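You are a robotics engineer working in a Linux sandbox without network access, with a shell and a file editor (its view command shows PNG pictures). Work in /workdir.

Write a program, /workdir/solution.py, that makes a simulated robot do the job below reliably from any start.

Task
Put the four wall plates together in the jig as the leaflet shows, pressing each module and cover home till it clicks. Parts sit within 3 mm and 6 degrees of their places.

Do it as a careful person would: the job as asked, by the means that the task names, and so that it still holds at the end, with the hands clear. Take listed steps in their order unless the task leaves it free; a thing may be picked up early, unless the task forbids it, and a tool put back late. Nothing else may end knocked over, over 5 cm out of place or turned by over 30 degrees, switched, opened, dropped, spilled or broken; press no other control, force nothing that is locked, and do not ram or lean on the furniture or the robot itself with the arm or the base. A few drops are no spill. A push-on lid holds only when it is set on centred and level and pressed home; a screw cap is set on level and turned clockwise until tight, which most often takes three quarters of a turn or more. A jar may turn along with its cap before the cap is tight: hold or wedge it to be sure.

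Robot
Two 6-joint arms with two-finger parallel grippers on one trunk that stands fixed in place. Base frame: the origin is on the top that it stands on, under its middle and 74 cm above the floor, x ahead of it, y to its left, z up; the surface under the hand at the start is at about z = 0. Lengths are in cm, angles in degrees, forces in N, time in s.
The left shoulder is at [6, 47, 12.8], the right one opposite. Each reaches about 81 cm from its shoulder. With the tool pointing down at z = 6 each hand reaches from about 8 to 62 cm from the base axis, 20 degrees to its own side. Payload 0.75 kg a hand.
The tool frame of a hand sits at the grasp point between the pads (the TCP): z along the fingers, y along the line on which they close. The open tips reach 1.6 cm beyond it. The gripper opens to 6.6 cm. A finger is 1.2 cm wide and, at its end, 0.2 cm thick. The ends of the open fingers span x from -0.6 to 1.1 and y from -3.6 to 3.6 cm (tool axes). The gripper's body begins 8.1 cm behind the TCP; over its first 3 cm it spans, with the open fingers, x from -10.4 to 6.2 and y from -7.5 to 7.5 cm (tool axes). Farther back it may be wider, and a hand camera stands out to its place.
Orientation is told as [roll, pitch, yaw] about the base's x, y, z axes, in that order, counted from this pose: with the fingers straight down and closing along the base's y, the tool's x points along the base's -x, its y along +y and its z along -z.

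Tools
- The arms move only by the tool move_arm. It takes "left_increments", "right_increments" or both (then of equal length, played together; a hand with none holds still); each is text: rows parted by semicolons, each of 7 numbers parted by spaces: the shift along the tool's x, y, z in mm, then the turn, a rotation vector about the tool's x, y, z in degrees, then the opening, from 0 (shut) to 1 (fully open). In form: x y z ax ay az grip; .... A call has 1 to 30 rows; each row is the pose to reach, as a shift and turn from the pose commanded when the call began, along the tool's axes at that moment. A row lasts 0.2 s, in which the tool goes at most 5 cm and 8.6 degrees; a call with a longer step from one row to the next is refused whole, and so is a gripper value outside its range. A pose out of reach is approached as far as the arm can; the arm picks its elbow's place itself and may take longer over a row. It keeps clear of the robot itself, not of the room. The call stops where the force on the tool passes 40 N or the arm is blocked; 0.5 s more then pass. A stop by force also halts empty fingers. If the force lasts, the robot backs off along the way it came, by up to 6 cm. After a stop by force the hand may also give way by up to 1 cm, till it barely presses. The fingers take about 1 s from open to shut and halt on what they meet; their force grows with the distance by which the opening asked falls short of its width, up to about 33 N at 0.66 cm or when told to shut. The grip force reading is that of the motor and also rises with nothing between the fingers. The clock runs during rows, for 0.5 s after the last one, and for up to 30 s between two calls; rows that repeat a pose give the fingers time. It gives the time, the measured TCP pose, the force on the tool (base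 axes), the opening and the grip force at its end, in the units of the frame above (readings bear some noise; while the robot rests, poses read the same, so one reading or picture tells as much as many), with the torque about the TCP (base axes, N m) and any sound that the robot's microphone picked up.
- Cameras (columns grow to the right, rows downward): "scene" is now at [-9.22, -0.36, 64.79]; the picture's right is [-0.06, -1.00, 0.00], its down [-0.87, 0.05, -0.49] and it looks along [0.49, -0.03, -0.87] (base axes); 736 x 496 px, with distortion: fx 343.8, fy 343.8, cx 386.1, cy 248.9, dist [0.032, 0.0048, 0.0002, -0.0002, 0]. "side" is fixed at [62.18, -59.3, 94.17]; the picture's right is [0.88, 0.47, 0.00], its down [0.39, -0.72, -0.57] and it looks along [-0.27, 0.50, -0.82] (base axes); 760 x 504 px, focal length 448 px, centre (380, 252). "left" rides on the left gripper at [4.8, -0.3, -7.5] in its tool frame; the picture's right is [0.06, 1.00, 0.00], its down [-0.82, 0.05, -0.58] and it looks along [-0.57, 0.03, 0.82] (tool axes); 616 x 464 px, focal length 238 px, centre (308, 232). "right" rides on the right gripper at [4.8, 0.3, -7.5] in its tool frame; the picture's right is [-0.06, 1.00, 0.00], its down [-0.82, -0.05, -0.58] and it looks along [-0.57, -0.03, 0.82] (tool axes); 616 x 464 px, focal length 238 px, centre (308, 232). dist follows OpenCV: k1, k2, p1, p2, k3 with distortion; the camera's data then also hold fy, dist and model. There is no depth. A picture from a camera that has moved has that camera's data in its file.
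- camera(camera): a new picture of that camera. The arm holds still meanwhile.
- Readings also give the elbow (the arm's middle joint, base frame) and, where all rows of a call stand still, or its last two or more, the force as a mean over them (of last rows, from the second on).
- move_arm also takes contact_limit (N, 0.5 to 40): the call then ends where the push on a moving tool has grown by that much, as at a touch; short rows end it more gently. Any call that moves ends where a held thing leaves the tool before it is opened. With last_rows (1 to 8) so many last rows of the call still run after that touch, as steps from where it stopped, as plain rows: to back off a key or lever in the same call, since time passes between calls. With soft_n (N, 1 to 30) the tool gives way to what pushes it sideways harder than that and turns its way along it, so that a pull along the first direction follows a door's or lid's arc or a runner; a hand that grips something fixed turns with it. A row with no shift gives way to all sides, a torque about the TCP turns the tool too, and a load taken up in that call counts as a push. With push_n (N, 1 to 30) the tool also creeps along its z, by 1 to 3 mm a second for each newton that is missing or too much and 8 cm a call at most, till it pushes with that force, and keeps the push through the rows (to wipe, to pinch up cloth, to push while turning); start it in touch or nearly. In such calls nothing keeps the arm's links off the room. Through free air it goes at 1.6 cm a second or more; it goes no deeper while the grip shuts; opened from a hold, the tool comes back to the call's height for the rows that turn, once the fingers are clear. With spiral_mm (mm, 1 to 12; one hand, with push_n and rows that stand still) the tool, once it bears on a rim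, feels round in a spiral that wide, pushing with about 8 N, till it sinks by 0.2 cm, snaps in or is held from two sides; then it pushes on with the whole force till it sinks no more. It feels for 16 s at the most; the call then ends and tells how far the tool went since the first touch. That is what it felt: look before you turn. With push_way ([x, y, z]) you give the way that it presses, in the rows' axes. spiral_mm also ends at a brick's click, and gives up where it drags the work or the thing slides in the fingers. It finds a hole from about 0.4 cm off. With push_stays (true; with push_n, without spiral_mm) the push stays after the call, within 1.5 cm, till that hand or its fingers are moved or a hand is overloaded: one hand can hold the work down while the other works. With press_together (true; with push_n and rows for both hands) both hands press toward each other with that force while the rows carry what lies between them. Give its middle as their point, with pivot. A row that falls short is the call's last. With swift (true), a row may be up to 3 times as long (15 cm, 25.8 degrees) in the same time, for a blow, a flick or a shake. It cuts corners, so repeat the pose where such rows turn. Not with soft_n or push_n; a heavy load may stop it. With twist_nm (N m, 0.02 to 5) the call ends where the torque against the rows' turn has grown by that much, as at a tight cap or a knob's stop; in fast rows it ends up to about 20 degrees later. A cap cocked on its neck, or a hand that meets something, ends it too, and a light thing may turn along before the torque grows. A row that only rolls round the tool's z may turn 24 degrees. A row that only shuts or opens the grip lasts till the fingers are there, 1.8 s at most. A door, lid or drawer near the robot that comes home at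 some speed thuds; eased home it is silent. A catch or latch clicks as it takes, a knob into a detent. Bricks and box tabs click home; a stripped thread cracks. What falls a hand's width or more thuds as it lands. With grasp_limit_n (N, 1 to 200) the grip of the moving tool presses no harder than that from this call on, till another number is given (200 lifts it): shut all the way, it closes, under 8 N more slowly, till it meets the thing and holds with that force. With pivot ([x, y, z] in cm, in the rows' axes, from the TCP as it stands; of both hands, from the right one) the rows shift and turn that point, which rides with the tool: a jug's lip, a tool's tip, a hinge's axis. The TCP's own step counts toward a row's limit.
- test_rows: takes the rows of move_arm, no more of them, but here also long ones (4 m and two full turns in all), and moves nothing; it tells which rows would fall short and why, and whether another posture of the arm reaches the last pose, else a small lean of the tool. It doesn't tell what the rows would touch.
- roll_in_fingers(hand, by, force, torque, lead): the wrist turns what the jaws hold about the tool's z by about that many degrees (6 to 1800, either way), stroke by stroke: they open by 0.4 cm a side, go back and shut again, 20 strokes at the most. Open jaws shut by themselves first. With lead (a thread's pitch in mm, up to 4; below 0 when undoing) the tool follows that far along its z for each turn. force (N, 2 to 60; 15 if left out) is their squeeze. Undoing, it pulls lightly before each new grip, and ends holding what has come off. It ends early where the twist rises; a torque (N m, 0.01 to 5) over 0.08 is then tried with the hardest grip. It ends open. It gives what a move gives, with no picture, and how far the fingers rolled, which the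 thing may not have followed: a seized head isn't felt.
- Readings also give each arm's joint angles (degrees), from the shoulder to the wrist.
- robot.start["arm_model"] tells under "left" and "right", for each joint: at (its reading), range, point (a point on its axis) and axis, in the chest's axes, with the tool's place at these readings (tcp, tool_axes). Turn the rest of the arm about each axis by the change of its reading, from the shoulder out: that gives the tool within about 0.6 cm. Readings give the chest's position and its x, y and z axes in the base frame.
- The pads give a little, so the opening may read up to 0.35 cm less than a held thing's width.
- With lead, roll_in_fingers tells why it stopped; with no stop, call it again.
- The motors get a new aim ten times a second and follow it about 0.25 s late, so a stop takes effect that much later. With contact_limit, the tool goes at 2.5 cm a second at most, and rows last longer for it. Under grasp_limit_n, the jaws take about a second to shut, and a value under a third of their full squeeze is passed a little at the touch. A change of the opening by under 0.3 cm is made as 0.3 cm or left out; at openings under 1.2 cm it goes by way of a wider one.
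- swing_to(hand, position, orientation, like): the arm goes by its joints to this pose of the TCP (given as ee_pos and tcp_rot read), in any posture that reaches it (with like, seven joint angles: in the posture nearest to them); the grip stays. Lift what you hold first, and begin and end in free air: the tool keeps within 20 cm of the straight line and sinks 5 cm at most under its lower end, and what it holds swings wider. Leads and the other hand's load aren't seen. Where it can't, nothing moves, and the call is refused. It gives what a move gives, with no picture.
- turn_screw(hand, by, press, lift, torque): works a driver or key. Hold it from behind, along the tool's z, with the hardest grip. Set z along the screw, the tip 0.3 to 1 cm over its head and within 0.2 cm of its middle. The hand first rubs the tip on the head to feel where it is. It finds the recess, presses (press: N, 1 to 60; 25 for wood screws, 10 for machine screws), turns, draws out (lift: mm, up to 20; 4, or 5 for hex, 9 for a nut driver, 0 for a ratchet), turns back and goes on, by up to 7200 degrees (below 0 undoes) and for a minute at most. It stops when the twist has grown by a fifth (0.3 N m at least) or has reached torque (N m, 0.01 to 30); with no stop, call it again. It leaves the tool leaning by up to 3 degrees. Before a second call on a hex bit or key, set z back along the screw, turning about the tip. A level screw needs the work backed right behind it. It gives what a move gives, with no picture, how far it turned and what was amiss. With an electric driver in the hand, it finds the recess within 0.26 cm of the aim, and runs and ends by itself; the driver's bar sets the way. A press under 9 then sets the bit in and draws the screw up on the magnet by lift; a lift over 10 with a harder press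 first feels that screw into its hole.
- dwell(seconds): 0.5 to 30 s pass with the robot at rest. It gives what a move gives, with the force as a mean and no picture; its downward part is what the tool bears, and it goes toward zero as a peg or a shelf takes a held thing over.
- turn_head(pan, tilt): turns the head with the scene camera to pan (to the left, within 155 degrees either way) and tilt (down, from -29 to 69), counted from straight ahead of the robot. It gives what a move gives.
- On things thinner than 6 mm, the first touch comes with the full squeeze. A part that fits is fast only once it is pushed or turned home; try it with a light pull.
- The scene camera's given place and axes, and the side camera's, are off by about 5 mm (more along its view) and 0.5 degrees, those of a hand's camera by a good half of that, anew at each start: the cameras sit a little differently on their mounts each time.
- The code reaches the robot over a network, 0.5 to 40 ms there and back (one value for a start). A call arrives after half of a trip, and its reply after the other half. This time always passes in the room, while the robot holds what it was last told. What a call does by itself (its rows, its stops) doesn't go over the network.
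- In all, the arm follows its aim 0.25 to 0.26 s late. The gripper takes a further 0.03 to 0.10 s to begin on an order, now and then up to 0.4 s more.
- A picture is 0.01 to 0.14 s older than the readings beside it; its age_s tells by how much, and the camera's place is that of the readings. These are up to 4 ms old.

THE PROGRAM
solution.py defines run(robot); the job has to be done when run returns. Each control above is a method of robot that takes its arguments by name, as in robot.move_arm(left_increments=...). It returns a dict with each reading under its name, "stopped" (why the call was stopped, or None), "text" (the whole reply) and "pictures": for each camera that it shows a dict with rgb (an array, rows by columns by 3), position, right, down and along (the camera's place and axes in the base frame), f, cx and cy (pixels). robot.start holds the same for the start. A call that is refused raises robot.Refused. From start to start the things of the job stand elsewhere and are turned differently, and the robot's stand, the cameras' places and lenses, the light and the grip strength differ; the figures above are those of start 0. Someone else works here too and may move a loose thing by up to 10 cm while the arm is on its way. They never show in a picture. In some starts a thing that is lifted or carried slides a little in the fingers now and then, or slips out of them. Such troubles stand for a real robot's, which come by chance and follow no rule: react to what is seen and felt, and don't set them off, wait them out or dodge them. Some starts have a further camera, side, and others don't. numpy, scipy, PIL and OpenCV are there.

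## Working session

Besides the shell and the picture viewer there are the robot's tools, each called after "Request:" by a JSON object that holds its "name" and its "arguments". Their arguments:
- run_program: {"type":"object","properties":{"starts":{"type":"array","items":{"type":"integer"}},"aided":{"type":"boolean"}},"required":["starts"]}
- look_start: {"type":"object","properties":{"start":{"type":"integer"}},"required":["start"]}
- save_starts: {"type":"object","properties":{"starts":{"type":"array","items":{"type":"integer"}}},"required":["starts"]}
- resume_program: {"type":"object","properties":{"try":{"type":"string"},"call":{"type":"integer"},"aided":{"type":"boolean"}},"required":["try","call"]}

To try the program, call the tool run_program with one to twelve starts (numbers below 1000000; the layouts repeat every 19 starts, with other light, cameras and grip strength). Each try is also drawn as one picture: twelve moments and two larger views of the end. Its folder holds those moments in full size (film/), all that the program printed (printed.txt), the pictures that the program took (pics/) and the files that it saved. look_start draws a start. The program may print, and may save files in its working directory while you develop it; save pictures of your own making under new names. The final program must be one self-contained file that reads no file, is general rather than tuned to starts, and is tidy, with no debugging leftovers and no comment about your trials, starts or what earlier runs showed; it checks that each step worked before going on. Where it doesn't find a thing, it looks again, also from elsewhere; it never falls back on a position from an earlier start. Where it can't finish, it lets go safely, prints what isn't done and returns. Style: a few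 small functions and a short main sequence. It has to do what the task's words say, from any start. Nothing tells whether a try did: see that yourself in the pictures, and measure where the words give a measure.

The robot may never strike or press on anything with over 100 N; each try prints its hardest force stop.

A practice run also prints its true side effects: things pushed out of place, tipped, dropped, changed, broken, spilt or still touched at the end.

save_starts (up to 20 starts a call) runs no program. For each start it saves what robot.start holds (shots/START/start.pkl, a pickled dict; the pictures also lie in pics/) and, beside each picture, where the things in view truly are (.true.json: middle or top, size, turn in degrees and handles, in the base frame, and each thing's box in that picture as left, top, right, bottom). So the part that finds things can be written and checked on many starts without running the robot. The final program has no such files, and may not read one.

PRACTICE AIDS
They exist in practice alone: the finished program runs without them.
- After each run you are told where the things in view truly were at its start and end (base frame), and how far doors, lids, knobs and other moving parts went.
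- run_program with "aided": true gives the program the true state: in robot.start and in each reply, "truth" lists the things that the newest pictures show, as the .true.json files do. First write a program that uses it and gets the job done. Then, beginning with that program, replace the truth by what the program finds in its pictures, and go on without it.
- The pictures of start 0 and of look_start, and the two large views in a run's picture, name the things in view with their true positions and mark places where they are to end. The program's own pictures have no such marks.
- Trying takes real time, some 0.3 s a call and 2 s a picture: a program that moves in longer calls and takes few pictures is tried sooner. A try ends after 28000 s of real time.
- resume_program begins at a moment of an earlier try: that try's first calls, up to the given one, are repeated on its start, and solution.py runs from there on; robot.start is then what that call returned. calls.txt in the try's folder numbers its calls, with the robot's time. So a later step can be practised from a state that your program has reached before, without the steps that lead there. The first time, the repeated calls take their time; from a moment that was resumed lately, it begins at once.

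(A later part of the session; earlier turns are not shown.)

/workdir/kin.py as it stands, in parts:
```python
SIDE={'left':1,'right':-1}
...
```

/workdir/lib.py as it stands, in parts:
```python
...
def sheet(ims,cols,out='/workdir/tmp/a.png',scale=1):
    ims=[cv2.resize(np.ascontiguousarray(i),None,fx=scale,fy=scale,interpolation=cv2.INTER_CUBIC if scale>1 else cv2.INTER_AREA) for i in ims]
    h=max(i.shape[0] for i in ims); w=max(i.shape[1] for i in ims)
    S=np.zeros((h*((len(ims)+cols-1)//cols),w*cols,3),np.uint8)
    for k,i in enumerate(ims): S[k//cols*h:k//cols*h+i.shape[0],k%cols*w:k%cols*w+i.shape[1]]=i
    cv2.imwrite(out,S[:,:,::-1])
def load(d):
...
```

```bash
cd /workdir; cat src/e_find.py src/f_plan.py; cat lib.py
```

```text
# ---------------------------------------------------------------- finding the parts

# The ways in which each kind can rest, the usual ones first.
RESTS = {'module': [pose(), pose(ry=85), pose(ry=180), pose(rx=84)],
         'frame': [pose(), pose(ry=180), pose(rx=75)], 'cover': [pose(), pose(ry=180), pose(rx=90)]}
USUAL = {'module': 2, 'frame': 1, 'cover': 1}
WANTED = [name for plate in PLATES for name in (plate[0], *plate[1], plate[2])]


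class Part:
    def __init__(self, name, T, grade=0.):
        self.name, self.shape, self.T, self.grade = name, SHAPES[name], T, grade
        self.seen_close = False

    @property
    def middle(self):
        return apply(self.T, self.shape.middle)


def resting(shape, rest, x, y, z, yaw):
    """The pose with the shape's middle over (x, y) and its lowest corner at z."""
    turn = pose(rz=yaw) @ rest
    middle = apply(turn, shape.middle)
    return pose(x - middle[0], y - middle[1], z - apply(turn, shape.corners)[:, 2].min()) @ turn


def all_poses(view, shape, pixel, levels, rests, step=15):
    """The shape's resting poses that put its middle at this pixel."""
    poses = []
    for level, rest in product(levels, rests):
        height = apply(resting(shape, rest, 0, 0, level, 0), shape.middle)[2]
        x, y, _ = view.ground(pixel, height)
        poses += [resting(shape, rest, x, y, level, yaw) for yaw in range(0, 180 if abs(rest[2, 2]) > .9 else 360, step)]
    return poses


def levels_under(view, pixel, jig, kind):
    """Heights on which a thing seen at this pixel may rest."""
    x, y, _ = apply(inv(jig), view.ground(pixel, 3))
    if abs(x) < 7 and abs(y) < 17:
        return [JIG_TOP, JIG_TOP + .7]
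    return [0, 1.2] if kind != 'module' and -8 < x < 26 and -50 < y < -19 else [0]


def peaks(view, paints, size, count, region):
    """Pixels round which these paints gather most, over a patch of this size."""
    rows = [2 * PAINTS.index(p) for p in paints]
    amount = np.maximum(view.paint_maps[rows].max(0), 0).reshape(view.free.shape) * region
    radius = size * view.f / norm(view.T[:3, 3] - [30, 0, 0])
    amount, found = cv2.GaussianBlur(amount, (0, 0), radius / 2), []
    while len(found) < count and amount.max() > .06:
        found.append(np.array(np.unravel_index(amount.argmax(), amount.shape)[::-1], float))
        cv2.circle(amount, tuple(found[-1].astype(int)), int(1.1 * radius), 0, -1)
    return found


def fit_at(view, name, pixel, jig, rests, cover):
    """The best pose of a part round this pixel of a picture of the whole table."""
    shape = SHAPES[name]
    poses = all_poses(view, shape, pixel, levels_under(view, pixel, jig, shape.kind), rests, 15 if shape.kind == 'module' else 10)
    guesses = search(view, shape, poses, grid(1.8, .25) if shape.kind == 'module' else grid(4.5, .3), 3, 1, cover)
    tilt = 5 if shape.kind == 'cover' else .5
    return Part(name, *best_fit(view, shape, guesses, (.3, .3, .02, tilt, tilt, 6), (2, 2, 2), cover))


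def settle(part, view, jig):
    """Slides a part that was seen from afar along its line of sight until it rests on the bench or the table."""
    ray = view.T[:3, 3] - part.middle
    for rise in np.arange(-1.5, 3, .1):
        T = pose(*ray * rise / ray[2]) @ part.T
        skin = apply(inv(jig) @ T, part.shape.skin)
        if skin[:, 2].min() > -.05 and np.mean(depth_in(skin, SHAPES['bench'].boxes) > .15) < .015:
            part.T = T
            return


def overlap(a, b):
    return np.mean(depth_in(apply(inv(b.T) @ a.T, a.shape.skin), b.shape.bounds[None]) > 0)


def find_parts(view, jig, names, known, thorough=False):
    """Looks over the whole picture for these parts, given those that are known already."""
    rows, columns = view.free.shape
    spots = view.ground(np.stack(np.meshgrid(np.arange(columns), np.arange(rows)), -1), 1.5)
    region = (spots[..., 0] > 2) & (spots[..., 0] < jig[0, 3] + 22.5)
    cover, names, found = [(SHAPES['jig'], jig)], list(names), []
    for part in known:
        view.explain(part.shape, part.T)

    def accept(candidates):
        for part in sorted(candidates, key=lambda p: -p.grade):
            part.grade = best_fit(view, part.shape, [part.T], [.01] * 6, (2,), cover)[1]
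            if part.name in names and part.grade > .75 and all(overlap(part, p) < .25 for p in known + found):
                names.remove(part.name)
                found.append(part)
                view.explain(part.shape, part.T)
                if part.shape.kind == 'cover':
                    settle(part, view, jig)

    def candidates(name, paints, size, count):
        kind = SHAPES[name].kind
        return [fit_at(view, name, pixel, jig, RESTS[kind][:None if thorough else USUAL[kind]], cover)
                for pixel in peaks(view, paints, size, count, region)]

    for name in [n for n in names if SHAPES[n].kind != 'module']:
        accept(candidates(name, [name], 5, 5 if name in ('grey', 'white') else 1))
    for name, paints in (('bell', ['red']), ('dimmer', ['yellow']), ('switch', ['white']), ('socket', ['black', 'body'])):
        if name in names:
            accept(candidates(name, paints, 2, names.count(name) + 4))
    return found


def mask_robot(view, tools):
    """Marks the pixels of the robot's feet, trunk and arms."""
    block = lambda *a: np.array(list(product(*np.array(box(*a)).T)))
    bodies = [block(21, 21, 0, 6, 3.5, 47 * side) for side in (1, -1)] + [block(14, 10, 0, 6, -4)]
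    for T in tools:
        bodies += [apply(T, block(5, 8, -8, 2)), apply(T, block(18, 15, -22, -8, -2))]
    view.free[view.silhouette(bodies, 1)] = 0


def mask_floor(view):
    """Marks the pixels beyond the table's wood."""
    wood = (norm(view.colours[..., 1:] - [.02, .04]) < .08) & (view.colours[..., 0] > -.8)
    count, labels, sizes, _ = cv2.connectedComponentsWithStats(cv2.erode(wood.astype(np.uint8), np.ones((5, 5))))
    table = cv2.convexHull(cv2.findNonZero((labels == 1 + sizes[1:, 4].argmax()).astype(np.uint8)))
    view.free &= cv2.dilate(cv2.fillConvexPoly(np.zeros_like(view.free), table, 1), np.ones((3, 3)))


def find_jig(view):
    bench = SHAPES['bench']
    guesses = search(view, bench, [pose(30, rz=yaw) for yaw in range(-12, 13, 2)], grid(15, .25), 3, 1)
    return best_fit(view, bench, guesses, (1, 1, .001, .01, .01, 3), (3, 2, 2))


def goal_of(jig, pocket, kind, row=0):
    """Where a part belongs; pockets count from the left, rows from the far side."""
    seat = JIG_TOP - FLANGE
    x, z = {'frame': (0, seat), 'module': ((1 - row) * SLOT_PITCH, seat + 2 - MODULE_BODY), 'cover': (0, JIG_TOP)}[kind]
    return jig @ pose(x, (1.5 - pocket) * POCKET_PITCH, z)


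def steps():
    """The leaflet's steps; each is a list of the part's name, its pocket and its row."""
    return [[(plate[0], i, 0) for i, plate in enumerate(PLATES)],
            *([(plate[1][row], i, row) for i, plate in enumerate(PLATES)] for row in range(3)),
            [(plate[2], i, 0) for i, plate in enumerate(PLATES)]]


# ---------------------------------------------------------------- planning a pick and a place

def finger_points(width):
    rises = np.array([0, .4, .8, 1.2, 1.7, 2.3, 3, 3.8, 5, 6.5])
    points = [[x, width / 2 + y, 1.6 - r] for r in rises for x, y in (
        (-.12 - .38 * r, .2 + .42 * r), (.35 - .1 * r, .2 + .47 * r), (.81 + .2 * r, .2 + .47 * r), (.35, .1 + .1 * r))]
    return np.r_[points, np.array(points) * [1, -1, 1]]


HAND_POINTS = np.array([*product((3.5, 6.4), (-2, 0, 2), (-7.2, -9, -11)), *product((-11, -8, -5), (-2.2, 0, 2.2), (-8.6, -12.5)),
                        *product((-3, 0, 3), (-7.5, -5.5, -3.5, 3.5, 5.5, 7.5), (-8.1, -12)), *product((-4, 4), (-3.5, 3.5), (-16, -21))])


def spread(poses, points):
    """The points in each of many poses."""
    return points @ poses[..., :3, :3].swapaxes(-1, -2) + poses[..., None, :3, 3]


class Terrain:
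    """The heights of the bench, the leaflets and some parts, on a grid."""
    CELL, CORNER, SIZE = .2, np.array([-10, -80]), np.array([400, 800])

    def __init__(self, jig, parts):
        x, y = ((np.arange(n) + .5) * self.CELL + c - j for n, c, j in zip(self.SIZE, self.CORNER, jig[:2, 3]))
        self.heights = (np.clip(.3 + 1.7 * (x - 23.7), 0, 24)[:, None] * (abs(y) < 44)).astype(np.float32)
        for shape, T in [(SHAPES['bench'], jig)] + [(p.shape, p.T) for p in parts]:
            cloud = apply(T, shape.cloud)
            np.maximum.at(self.heights, self.cells(cloud), cloud[:, 2])
        self.grown = {0: self.heights}

    def cells(self, points):
        at = np.clip(((points[..., :2] - self.CORNER) / self.CELL).astype(int), 0, self.SIZE - 1)
        return at[..., 0], at[..., 1]

    def above(self, points, margin):
        """How far the lowest of each set of points is above all that lies within the margin."""
        reach = round(margin / self.CELL)
        if reach not in self.grown:
            self.grown[reach] = cv2.dilate(self.heights, cv2.getStructuringElement(cv2.MORPH_ELLIPSE, (2 * reach + 1,) * 2))
        return (points[..., 2] - self.grown[reach][self.cells(points)]).min(-1)

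    def tightness(self, tools, width):
        """A cost for how near the hand comes to things; infinite where it would touch them."""
        tips = spread(tools, finger_points(width))
        clear = [self.above(tips, margin) > 0 for margin in (.8, .4, .2, 0)]
        body = self.above(spread(tools, HAND_POINTS), 1)
        return np.select(clear, (0, .5, 1.5, 3), np.inf) + np.where(body > .5, .6 * np.maximum(0, 2 - body), np.inf)


class Hold:
    """A way to grip a kind of part: the frame's y is the line between the fingers, its origin the grip's middle."""

    def __init__(self, T, width, depths, cost, final=False):
        self.T, self.width, self.depths, self.cost, self.final = T, width, depths, cost, final


def holds_of(shape):
    if shape.kind == 'module':
        face, height = (MODULE_BODY + MODULE_TOP) / 2, shape.bounds[1, 2]
        return [Hold(pose(z=face), 4.18, (.4, -.35), 0, True), Hold(pose(z=height / 2, rx=90), height, (.4, -.35), 2),
                Hold(pose(z=face, rz=90), 2.18, (.4,), 2)]
    z, width, depths = (1.65, 5.2, (.5,)) if shape.kind == 'frame' else (.6, 6, (.3, -.1))
    return [Hold(pose(x, 0, z), width, depths, .5 * abs(x), x == 0) for x in (0, -1.5, 1.5, -3, 3)]


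class Pick:
    def __init__(self, hand, hold, tool, opening, cost, part):
        self.hand, self.hold, self.tool, self.opening, self.cost = hand, hold, tool, opening, cost
        self.grasp = inv(part.T) @ tool
        self.final = hold.final and self.grasp[2, 2] < -.995


def picks_of(part, fixed, terrain):
    """All the ways in which either hand can take the part, the best first."""
    picks = []
    for hold in holds_of(part.shape):
        middle = part.T @ hold.T
        if abs(middle[2, 1]) > .35:
            continue
        down = np.array([0, 0, -1]) + middle[2, 1] * middle[:3, 1]
        down /= norm(down)
        own = -part.T[:3, 2]
        down = own if hold.final and own @ down > .94 else down
        ways = list(product((1, -1), hold.depths, range(-40, 41, 10)))
        tools = np.array([frame(middle[:3, 3] + depth * down, np.c_[np.cross(way * middle[:3, 1], down), way * middle[:3, 1], down])
                          @ pose(ry=pitch) @ pose(*-TIP) for way, depth, pitch in ways])
        base = np.array([hold.cost + 1.5 * (depth < 0) + abs(pitch) / 60 for _, depth, pitch in ways])
        openings = np.minimum(6.6, hold.width + np.array([1.2, .6]))
        room = np.array([np.minimum(terrain.tightness(tools, w), 8 + fixed.tightness(tools, w)) + i for i, w in enumerate(openings)])
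        for hand in SIDE:
            costs = base + room.min(0) + strain(hand, tools)
            picks += [Pick(hand, hold, tools[i], openings[room[:, i].argmin()], costs[i], part) for i in np.flatnonzero(costs < np.inf)]
    return sorted(picks, key=lambda p: p.cost)


def seat_tool(goal, grasp):
    """The tool's pose that puts the part at its goal, either way round, with the camera on the robot's side."""
    return min((goal @ turn @ grasp for turn in (np.eye(4), HALF_TURN)), key=lambda T: T[0, 0])


def final_grasp(shape):
    hold = holds_of(shape)[0]
    return hold.T @ DOWN @ pose(z=hold.depths[0]) @ pose(*-TIP)


def seating_hands(shape, goal):
    return [hand for hand in SIDE if strain(hand, raised(seat_tool(goal, final_grasp(shape)), 0)) < np.inf]


class Planner:
    """Chooses how to take a part and, unless it can go straight into the jig, where to set it down on the way."""

    def __init__(self, jig, seated, others, shape, goal):
        self.jig, self.shape, self.goal = jig, shape, goal
        self.fixed, self.terrain = Terrain(jig, seated), Terrain(jig, seated + others)
        self.hands = seating_hands(shape, goal)
        self.sites = {}

    def spots(self):
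        """Rows of x, y, z and yaw on the table, and on the jig between its pockets."""
        jig = self.jig
        table = product(np.arange(13, jig[0, 3] + 21, 2.5), np.arange(-40, 41, 2.5) + jig[1, 3], [0], range(0, 360, 15))
        offsets = (-4, 0, 4) if self.shape.kind == 'module' else (0,)
        on_jig = [(*apply(jig, np.array([x, k * POCKET_PITCH, JIG_TOP])), yaw + 90 * (self.shape.kind == 'module'))
                  for x, k, yaw in product(offsets, (-1, 0, 1), (0, 180))]
        return np.array([*table, *on_jig])

    def free_sites(self, rest):
        """Frames on the table in which the part could rest so, and what each costs."""
        if rest not in self.sites:
            x, y, z, yaw = self.spots().T
            sites = np.tile(np.eye(4), (len(x), 1, 1))
            sites[:, :3, :3], sites[:, :3, 3] = Rotation.from_euler('z', yaw[:, None], degrees=True).as_matrix(), np.c_[x, y, z]
            home = resting(self.shape, RESTS[self.shape.kind][rest], 0, 0, 0, 0)
            skin = spread(sites @ home, self.shape.skin[::4])
            clear = [self.terrain.above(skin, margin) > -.1 for margin in (2.4, 1.2, .4)]
            cost = np.select(clear, (0, .7, 2), np.inf) + norm(sites[:, :2, 3] - self.goal[:2, 3]) / 40 + .5 * (z > 0)
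            self.sites[rest] = sites[cost < np.inf], cost[cost < np.inf], home
        return self.sites[rest]

    @cached_property
    def ready_sites(self):
        """Sites from which the part, face up, can be taken straight into the jig."""
        sites, cost, home = self.free_sites(0)
        tools = [sites @ home @ turn @ final_grasp(self.shape) for turn in (np.eye(4), HALF_TURN)]
        reach = np.min([strain(hand, T) for hand in self.hands for T in tools], 0)
        sites, cost, tool = sites[reach < np.inf], (cost + reach)[reach < np.inf], tools[0][reach < np.inf]
        cost = cost + self.terrain.tightness(tool, min(6.6, holds_of(self.shape)[0].width + 1.2))
        return sites[cost < np.inf], cost[cost < np.inf], home

    def places(self, pick, sites, costs, home, leans, count):
        """The cheapest few of cost, tool pose and outcome for setting the held part down at one of the sites."""
        found, axis = [], home[:3, :3] @ pick.grasp[:3, 1]
        if abs(axis[2]) > .2 or not len(sites):
            return found
        for lean, extra in leans:
            held = resting(self.shape, pose(0, 0, 0, *lean * axis) @ home, 0, 0, 0, 0)
            tools = sites @ held @ pick.grasp
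            if tools[0, 2, 2] > -.05:
                continue
            cost = pick.cost + costs + extra + strain(pick.hand, tools)
            best = np.argsort(cost)[:min(600, np.sum(cost < np.inf))]
            cost = cost[best] + self.terrain.tightness(tools[best], min(6.6, pick.hold.width + 1.2))
            found += [(cost[i], tools[best[i]], sites[best[i]] @ home) for i in np.argsort(cost)[:count] if cost[i] < np.inf]
        return sorted(found, key=lambda f: f[0])[:count]

    def ready_places(self, pick, count=1):
        """Places that leave the part ready; it may be let go leaning, so that it falls upright."""
        leans = ((8, 1), (15, 3)) if self.shape.kind == 'module' else ((30, 10), (50, 14))
        return self.places(pick, *self.ready_sites, [(0, 0)] + [(s * a, c) for a, c in leans for s in (1, -1)], count)

    def short_plans(self, part, most=40):
        """Plans of cost, pick, tool pose and outcome that seat the part, or make it ready, in one go."""
        picks = picks_of(part, self.fixed, self.terrain)
        plans = [(p.cost + strain(p.hand, seat_tool(self.goal, p.grasp)), p, None, None) for p in picks if p.final and p.hand in self.hands]
        for pick in picks[:most]:
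            if not plans or min(p[0] for p in plans) > pick.cost + HANDLING:
                plans += [(cost + HANDLING, pick, *rest) for cost, *rest in self.ready_places(pick)]
        return sorted((p for p in plans if p[0] < np.inf), key=lambda p: p[0]), picks

    def plans(self, part):
        """All plans, the best first; where the short ones are poor, also those that set the part down twice."""
        plans, picks = self.short_plans(part)
        if plans and plans[0][0] < 2.2 * HANDLING:
            return plans
        steps = []
        for pick, rest in product(picks[:1] + picks[2:30:5], range(USUAL[self.shape.kind])):
            leans = ((0, 0),) if rest else ((0, 0), (8, 1), (-8, 1))
            options = self.places(pick, *self.free_sites(rest), leans, 200)
            turns = {}
            for option in options:
                turns.setdefault(round(heading(option[2][:3, 1]) / 60), option)
            steps += [(cost, pick, tool, outcome) for cost, tool, outcome in turns.values()]
        for cost, pick, tool, outcome in sorted(steps, key=lambda s: s[0])[:16]:
            then = self.short_plans(Part(part.name, outcome), 16)[0]
            if then:
                plans.append((cost + HANDLING + then[0][0], pick, tool, outcome))
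        return sorted(plans, key=lambda p: p[0])


HANDLING = 7
import glob,os,sys,pickle,time,json
for f in sorted(glob.glob('/workdir/src/[a-y]_*.py')): exec(compile(open(f).read(),f,'exec'))
np.set_printoptions(precision=2,suppress=True,linewidth=200)
def sheet(ims,cols,out='/workdir/tmp/a.png',scale=1):
    ims=[cv2.resize(np.ascontiguousarray(i),None,fx=scale,fy=scale,interpolation=cv2.INTER_CUBIC if scale>1 else cv2.INTER_AREA) for i in ims]
    h=max(i.shape[0] for i in ims); w=max(i.shape[1] for i in ims)
    S=np.zeros((h*((len(ims)+cols-1)//cols),w*cols,3),np.uint8)
    for k,i in enumerate(ims): S[k//cols*h:k//cols*h+i.shape[0],k%cols*w:k%cols*w+i.shape[1]]=i
    cv2.imwrite(out,S[:,:,::-1])
def load(d):
    S,log=pickle.load(open(d+'/log.pkl','rb')); last=dict(S); out=[]
    files=sorted(f for f in glob.glob(d+'/pics/*.png') if not os.path.basename(f).startswith('000')); k=0
    for n,kw,r in log:
        if n=='camera':
            P=r['pictures'][kw['camera']]; P['rgb']=cv2.imread(files[k])[:,:,::-1].copy(); k+=1
            out.append(dict(cam=kw['camera'],pic=P,read=dict(last),truth=r.get('truth'),about=r.get('about')))
        else: last.update(r)
    return S,log,out
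def camT(P):
    u,_,v=np.linalg.svd(np.array([P['right'],P['down'],P['along']]).T); return frame(P['position'],u@v)
def draw(v,things,scale=2,crop=None,flip=False,text=None):
    im=cv2.resize((255*(v.rgb/255.)**.8).astype(np.uint8),None,fx=scale,fy=scale,interpolation=cv2.INTER_CUBIC)
    for t in things:
        sh,T=t[:2]; col=t[2] if len(t)>2 else (255,0,0)
        for u in v.edges_of(sh,T)[1]:
            if abs(u).max()<3000: cv2.circle(im,tuple(np.round(((u+.5)*scale-.5)*4).astype(int)),3,col,-1,cv2.LINE_AA,2)
    if crop is not None:
        c=np.maximum(np.array(crop)*scale,0).astype(int); im=im[c[1]:c[3],c[0]:c[2]]
    im=np.ascontiguousarray(im[::-1,::-1] if flip else im)
    if text: cv2.putText(im,text,(3,14),0,.45,(0,0,255),1,cv2.LINE_AA)
    return im
def truename(t):
    w=t['name'].split(); return w[1] if w[1] in('switch','bell','dimmer','socket') else w[0]
def truepose(t):
    n=truename(t); sh=SHAPES[n]; c=t['centre']
    if sh.kind=='module': R=pose(rz=t['yaw']-90)@pose(ry=85 if t['tilt']>45 else 0)
    else: R=pose(rz=t['yaw']+90)
    return pose(*c)@R@pose(*-sh.middle)
def rd(h,r): return frame(r[h+'_ee_pos'],Rotation.from_euler('xyz',r[h+'_tcp_rot'],degrees=True).as_matrix())@DOWN
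def q6(h,q7):
    q=np.delete(np.array(q7,float),2); return q*[-1,1,1,-1,1,-1] if h=='left' else q
```

```bash
cd /workdir; cat e5.py; cat /tmp/s6.py; echo ------; cat /tmp/s9.py; echo -----; cat /tmp/s13.py; echo ----; cat /tmp/s4.py
```

```text
def run(robot):
    b=Rec(robot); a=Arm(b,'right'); a.swing([28,-30,10],rpy2R([0,0,0])); Arm(b,'left').swing([26,48,32],rpy2R([0,0,0])); rng=np.random.default_rng(int(robot.start['pictures']['scene']['f']*10)); out=[]
    while len(out)<450:
        p=np.array([rng.uniform(4,30),rng.uniform(-50,20),rng.choice([2,2,4,9])]); t=rng.choice([0,15,30,45,55]); R=Rz(rng.uniform(-180,180))@Ry(t*(1 if t>30 else rng.choice([-1,1])))@rpy2R([0,0,0])
        q=ik('right',p,R); w=p-20*R[:,2]
        if q is None or w[0]>26 or w[0]<2: continue
        r=robot.test_rows(right_increments=b.rows(a.R.T@(p-a.p),torv(a.R.T@R),1,1)); out.append((p,R,r['text']))
    pickle.dump(out,open('keep.pkl','wb'))
import sys; sys.path.insert(0,'/workdir')
from lib import *
C=pickle.load(open('tmp/cal.pkl','rb')); FLEX=np.array([0,.06,-.15,0,0,0]); DATA={}
View.paint_maps=np.zeros((12,464*616),np.float32)
for s,(Tj,Tt,mounts,obs) in C.items():
    obs=[(h,q,Tr,Tc,weight_torques(h,q),Tr@inv(forward(h,q))) for h,q,Tr,Tc,met in obs if met>.8]
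    def res(p):
        J=pose(p[0],p[1],0,rz=p[2]); out=[]
        for h,q,Tr,Tc,g,fix in obs:
            k=0 if h=='left' else 1; out.append(gap(fix@forward(h,q+p[3+6*k:9+6*k]+g*FLEX),J@Tc@inv(mounts[h]))/[.05,.05,.05,.15,.15,.15])
        return np.r_[np.concatenate(out),(p[3:].reshape(2,6)-[0,-.9,1.1,0,0,0]).ravel()/np.tile([1.3,.6,.5,3.2,1.4,2.3],2),(p[:2]-Tj[:2,3])/.5,p[2]/.3]
    p=np.zeros(15); p[:2]=Tj[:2,3]; p=least_squares(res,p,loss='soft_l1').x
    S,log,V=load(f'runs/005_start{s}'); E=[]; DATA[s]=[]; meds=[]
    for x in V:
        h=x['cam']
        if h not in SIDE: continue
        Tr=rd(h,x['read']); q=q6(h,x['read'][h+'_joint angles']); k=0 if h=='left' else 1
        Tool=Tr@inv(forward(h,q))@forward(h,q+p[3+6*k:9+6*k]+weight_torques(h,q)*FLEX); v=View(x['pic'],Tool@mounts[h]); v.free[v.silhouette([apply(Tool,f) for f in fingers(x['read'][h+'_width'])],4)]=0
        if h=='left': meds.append(np.median(v.rgb[v.free>0],0).astype(int).tolist())
        if not x['about']: continue
        rec=[]
        for t in x['truth']:
            sh=SHAPES[truename(t)]; T=truepose(t)
            if norm(T[:3,3]-v.T[:3,3])>24 or v.shows(apply(T,sh.edge)).mean()<.7 or 2<t['tilt']<80 or apply(inv(v.T),T[:3,3])[2]<4: continue
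            G=search(v,sh,[pose(0,0,z)@T for z in(-.3,0,.3)],grid(1.5,.1),3); T1,met=max((refine(v,sh,g,(.3,.3,.3,2,2,2)) for g in G),key=lambda f:f[1])
            if met>.75: rec.append((truename(t),T1))
            if t['name']==x['about'] and met>.75: E.append(np.r_[apply(T1,sh.middle)-apply(T,sh.middle),gap(T,T1)[3:],met,sh.kind=='module',sh.kind=='frame'])
        DATA[s].append((x['pic'],v.T,v.free,rec,x['about'],Tool))
    E=np.array(E); print(s,len(E),'mean',E[:,:7].mean(0),'sd',E[:,:6].std(0),'z by kind',E[E[:,7]>0,2].mean().round(2),E[E[:,8]>0,2].mean().round(2))
    if s<1903: print(meds)
pickle.dump(DATA,open('tmp/hover.pkl','wb'))
------
import sys; sys.path.insert(0,'/workdir')
from lib import *
ims=[]; OUT={}
for k,s in enumerate(range(1901,1911)):
    S,log,V=load(f'runs/005_start{s}'); x=V[0]; v=View(x['pic'],camT(x['pic'])); mask_robot(v,[rd(h,x['read']) for h in SIDE]); t=time.time(); mask_floor(v)
    jig,g=find_jig(v); true=pose(round(jig[0,3]/5)*5,round((jig[1,3]+1.5)/5)*5-1.5); v.T=true@inv(jig)@v.T; jig=true; b=SHAPES['bench']; m=b.middle; b.middle=apply(inv(jig),v.T[:3,3]); T,_=refine(v,b,jig,(.5,.5,.6,.5,.5,.5),(2,2,2)); v.T=jig@inv(T)@v.T; b.middle=m; P=find_parts(v,jig,WANTED,[]); OUT[s]=(jig,P); t=time.time()-t; errs=[]
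    for tr in x['truth']:
        c=[p for p in P if p.name==truename(tr)]
        if not c: errs.append((truename(tr),'missing')); continue
        p=min(c,key=lambda p:norm(p.middle-tr['centre'])); T=truepose(tr); a=min(norm(gap(p.T,T@U)[3:]) for U in(np.eye(4),HALF_TURN)); d=norm(p.middle-tr['centre'])
        if d>.9 or a>15: errs.append((p.name,round(float(d),1),round(a)))
    print(s,'%.2f'%g,len(P),'%.1fs'%t,'low',[(p.name,round(float(p.grade),2)) for p in sorted(P,key=lambda p:p.grade)[:3]],errs)
    v.rgb=(v.rgb*(.5+.5*v.free[...,None])).astype(np.uint8)
    ims.append(draw(v,[(p.shape,p.T) for p in P]+[(SHAPES['bench'],jig,(0,0,255))],1.6,(80,140,680,380)))
sheet([ims[i] for i in(0,1,4,7,8,9)],2)
pickle.dump({s:(j,[(p.name,p.T) for p in P]) for s,(j,P) in OUT.items()},open('tmp/layouts.pkl','wb'))-----
import sys; sys.path.insert(0,'/workdir')
from lib import *
L=pickle.load(open('tmp/layouts.pkl','rb'))
for s in (map(int,sys.argv[1:]) if sys.argv[1:] else L):
    jig,P=L[s]; loose=[Part(n,T) for n,T in P]; seated=[]; t=time.time(); out=[]; n=0
    for step in steps():
        for name,pocket,row in step:
            goal=goal_of(jig,pocket,SHAPES[name].kind,row); c=[p for p in loose if p.name==name]
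            if not c: continue
            part=min(c,key=lambda p:norm(p.middle-goal[:3,3])); loose.remove(part); pl=Planner(jig,seated,loose,part.shape,goal); w=name[:3]+':'
            for k in range(4):
                plans=pl.plans(part)
                if not plans: w+='NONE(%d,%d)'%tuple(part.middle[:2]); break
                cost,pick,tool,outcome=plans[0]; n+=1; w+=pick.hand[0]+('%.0f'%pick.cost if pick.cost>3 else '')
                if tool is None: break
                if sys.argv[1:]: print(name,part.middle,pick.hand,'cost %.1f %.1f'%(cost,pick.cost),'tilt %.0f -> %.0f'%(np.degrees(np.arccos(-pick.tool[2,2])),np.degrees(np.arccos(-tool[2,2]))),outcome[:3,3],inverse(pick.hand,tool).round())
                w+='^' if outcome[2,3]>2 else ''; part.T=outcome
            part.T=goal; seated.append(part); out.append(w)
    print(s,n,'%.0fs'%(time.time()-t),' '.join(out))
----
import sys; sys.path.insert(0,'/workdir')
from lib import *
def rd(h,r):
    T=frame(r[h+'_ee_pos'],Rotation.from_euler('xyz',r[h+'_tcp_rot'],degrees=True).as_matrix())@DOWN; return T
def q6(h,q7):
    q=np.delete(np.array(q7,float),2); return q*[-1,1,1,-1,1,-1] if h=='left' else q
cams=pickle.load(open('tmp/scenecams.pkl','rb')); out={}
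for k,s in enumerate(range(1901,1911)):
    S,log,V=load(f'runs/005_start{s}'); v=View(V[0]['pic'],camT(V[0]['pic'])); J=SHAPES['jig']; t=time.time()
    G=search(v,J,[pose(30,0,0,rz=a) for a in range(-14,15,2)],grid(10,.25),3,1); Tj,met=max((refine(v,J,T,(1,1,.001,.01,.01,3),(3,2,2)) for T in G),key=lambda f:f[1])
    Tt=cams[k]@inv(v.T)@Tj; print(s,'jig',unpose(Tj),'%.2f'%met,'by true camera',unpose(Tt),'%.1fs'%(time.time()-t)); obs=[]; mounts={}
    for h in SIDE:
        W=[x for x in V if x['cam']==h]; M=[find_mount(x['pic'],h,x['read'][h+'_width']) for x in W[:4]]; print('  ',h,[(unpose(inv(nominal_mount(h))@m)[:3],round(float(e),2)) for m,e in M])
        Tm=mounts[h]=M[0][0]; line=[]
        for x in W[2:10]:
            Tr=rd(h,x['read']); v=View(x['pic'],Tr@Tm); v.free[v.silhouette([apply(Tr,f) for f in fingers(x['read'][h+'_width'])],4)]=0; t=time.time()
            G=search(v,J,[v.T@pose(rx=a,ry=b,rz=c)@inv(v.T)@Tj for a in(-5,0,5) for b in(-5,0,5) for c in range(-8,9,2)],grid(1.4,.12,v.T[:3,:2].T),6,5)
            T,met=max((refine(v,J,T,(2,2,2,8,8,8),(10,8,6,4,3,2,2)) for T in G),key=lambda f:f[1]); line.append('%.2f'%met)
            obs.append((h,q6(h,x['read'][h+'_joint angles']),Tr,inv(T)@v.T,met))
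        print('     ',line,'%.1fs'%(time.time()-t))
    out[s]=(Tj,Tt,mounts,obs)
pickle.dump(out,open('tmp/cal.pkl','wb'))
```

View /workdir/start0/pics/000_scene.png

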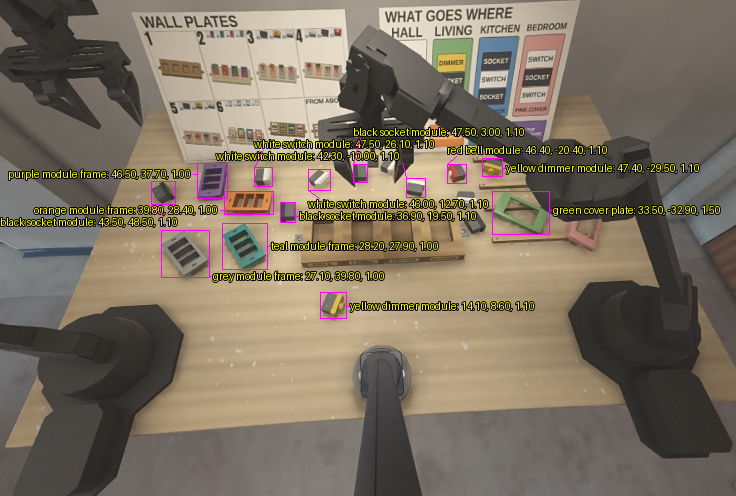

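```bash
cd /workdir; cat dev.py | head -80; cat e4.py; ls runs; ls runs/005_start1901/pics | head -50; python3 -c "
from lib import *
S,log,V=load('runs/005_start1901')
W=[x for x in V if x['cam'] in SIDE]
print([ (x['cam'],x['about']) for x in W])
sheet([W[i]['pic']['rgb'][::-1,::-1] for i in (2,3,4,12)],2)
"
```

```text
exec(open('/workdir/base.py').read()); exec(open('/workdir/kin.py').read())
def sheet(ims,cols,out,scale=1):
    ims=[cv2.resize(i,None,fx=scale,fy=scale,interpolation=cv2.INTER_CUBIC if scale>1 else cv2.INTER_AREA) for i in ims]
    h=max(i.shape[0] for i in ims); w=max(i.shape[1] for i in ims)
    S=np.zeros((h*((len(ims)+cols-1)//cols),w*cols,3),np.uint8)
    for k,i in enumerate(ims): S[k//cols*h:k//cols*h+i.shape[0],k%cols*w:k%cols*w+i.shape[1]]=i
    cv2.imwrite(out,S[:,:,::-1])
import glob,os,sys
def load(d):
    "the start, and the calls of a try with their pictures and the readings beside them"
    S,log=pickle.load(open(d+'/log.pkl','rb')); last=dict(S); out=[]
    files=sorted(f for f in glob.glob(d+'/pics/*.png') if not os.path.basename(f).startswith('000')); k=0
    for n,kw,r in log:
        if n=='camera':
            P=dict(r['pictures'][kw['camera']]); P['rgb']=cv2.imread(files[k])[:,:,::-1].copy(); k+=1
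            out.append(dict(cam=kw['camera'],pic=P,read=dict(last),truth=r.get('truth'),about=r.get('about')))
        else: last.update(r)
    return S,log,out
def run(robot):
    b=Rec(robot); D=rpy2R([0,0,0]); A={h:Arm(b,h) for h in SIDE}
    try:
        for h in SIDE: A[h].swing([30,45*SIDE[h],22],D)
        b.call('turn_head',pan=0,tilt=58); truth=b.call('camera',camera='scene')['truth']
        for h,a in A.items():
            s=SIDE[h]; a.pic(); a.to(a.p,g=.3); a.pic(); a.to(a.p,g=1)
            for p,r in [((27,8,17),(0,0,0)),((29,10,9),(0,0,0)),((29,-2,10),(0,0,0)),((30,14,14),(0,0,-70)),((35,6,14),(0,0,-160)),((29,5,13),(0,0,60)),((28,20,12),(0,-40,-65)),((27,8,14),(0,25,0))]:
                try: a.swing([p[0],p[1]*s,p[2]],rpy2R([r[0]*s,r[1],r[2]*s])); a.pic()
                except robot.Refused as e: print('refused',p,r,str(e)[:100])
            for t in truth:
                c=np.array(t['centre'])
                if c[1]*s<0 or not t['name'].endswith(('module','frame','plate')): continue
                for tilt,back in((0,0),(15,2),(25,4)):
                    az=np.degrees(np.arctan2(c[1]-47*s,c[0]-6)); yaw=az if tilt else az+(t['yaw']+90-az+90)%180-90
                    R=rpy2R([0,-tilt,yaw]); p=c-R[:,2]*7.5
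                    if c[0]<17 and abs(c[1])<25: p[0]=19
                    if p[0]>46: p[0]=46
                    if ik(h,p+(p-[6,47*s,p[2]])*.03,R) is None: continue
                    try: a.swing(p,R); a.pic(); b.log[-1][2]['about']=t['name']
                    except robot.Refused as e: print('refused',p,str(e)[:100])
                    break
            a.swing([30,45*s,22],D)
        b.call('camera',camera='scene')
    finally:
        for n,k,r in b.log:
            if r.get('pictures'): r['pictures']={c:{x:y for x,y in P.items() if x!='rgb'} for c,P in r['pictures'].items()}
        b.save()
002_start0
003_start0
004_start0
004_start15
004_start16
005_start1901
005_start1902
005_start1903
005_start1904
005_start1905
005_start1906
005_start1907
005_start1908
005_start1909
005_start1910
006_start1901
006_start1902
000_left.json
000_left.png
000_right.json
000_right.png
000_scene.json
000_scene.png
000_side.json
000_side.png
004_scene.json
004_scene.png
005_left.json
005_left.png
007_left.json
007_left.png
010_left.json
010_left.png
013_left.json
013_left.png
015_left.json
015_left.png
017_left.json
017_left.png
020_left.json
020_left.png
022_left.json
022_left.png
025_left.json
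025_left.png
027_left.json
027_left.png
029_left.json
029_left.png
032_left.json
032_left.png
034_left.json
034_left.png
036_left.json
036_left.png
039_left.json
039_left.png
041_left.json
041_left.png
043_left.json
043_left.png
045_left.json
045_left.png
048_left.json
048_left.png
050_left.json
050_left.png
[('left', None), ('left', None), ('left', None), ('left', None), ('left', None), ('left', None), ('left', None), ('left', None), ('left', None), ('left', None), ('left', 'grey module frame'), ('left', 'orange module frame'), ('left', 'teal module frame'), ('left', 'purple module frame'), ('left', 'white switch module'), ('left', 'red bell module'), ('left', 'white switch module'), ('left', 'black socket module'), ('left', 'white switch module'), ('left', 'black socket module'), ('right', None), ('right', None), ('right', None), ('right', None), ('right', None), ('right', None), ('right', None), ('right', None), ('right', None), ('right', None), ('right', 'white cover plate'), ('right', 'yellow dimmer module'), ('right', 'black socket module'), ('right', 'yellow dimmer module'), ('right', 'green cover plate'), ('right', 'blue cover plate')]
```

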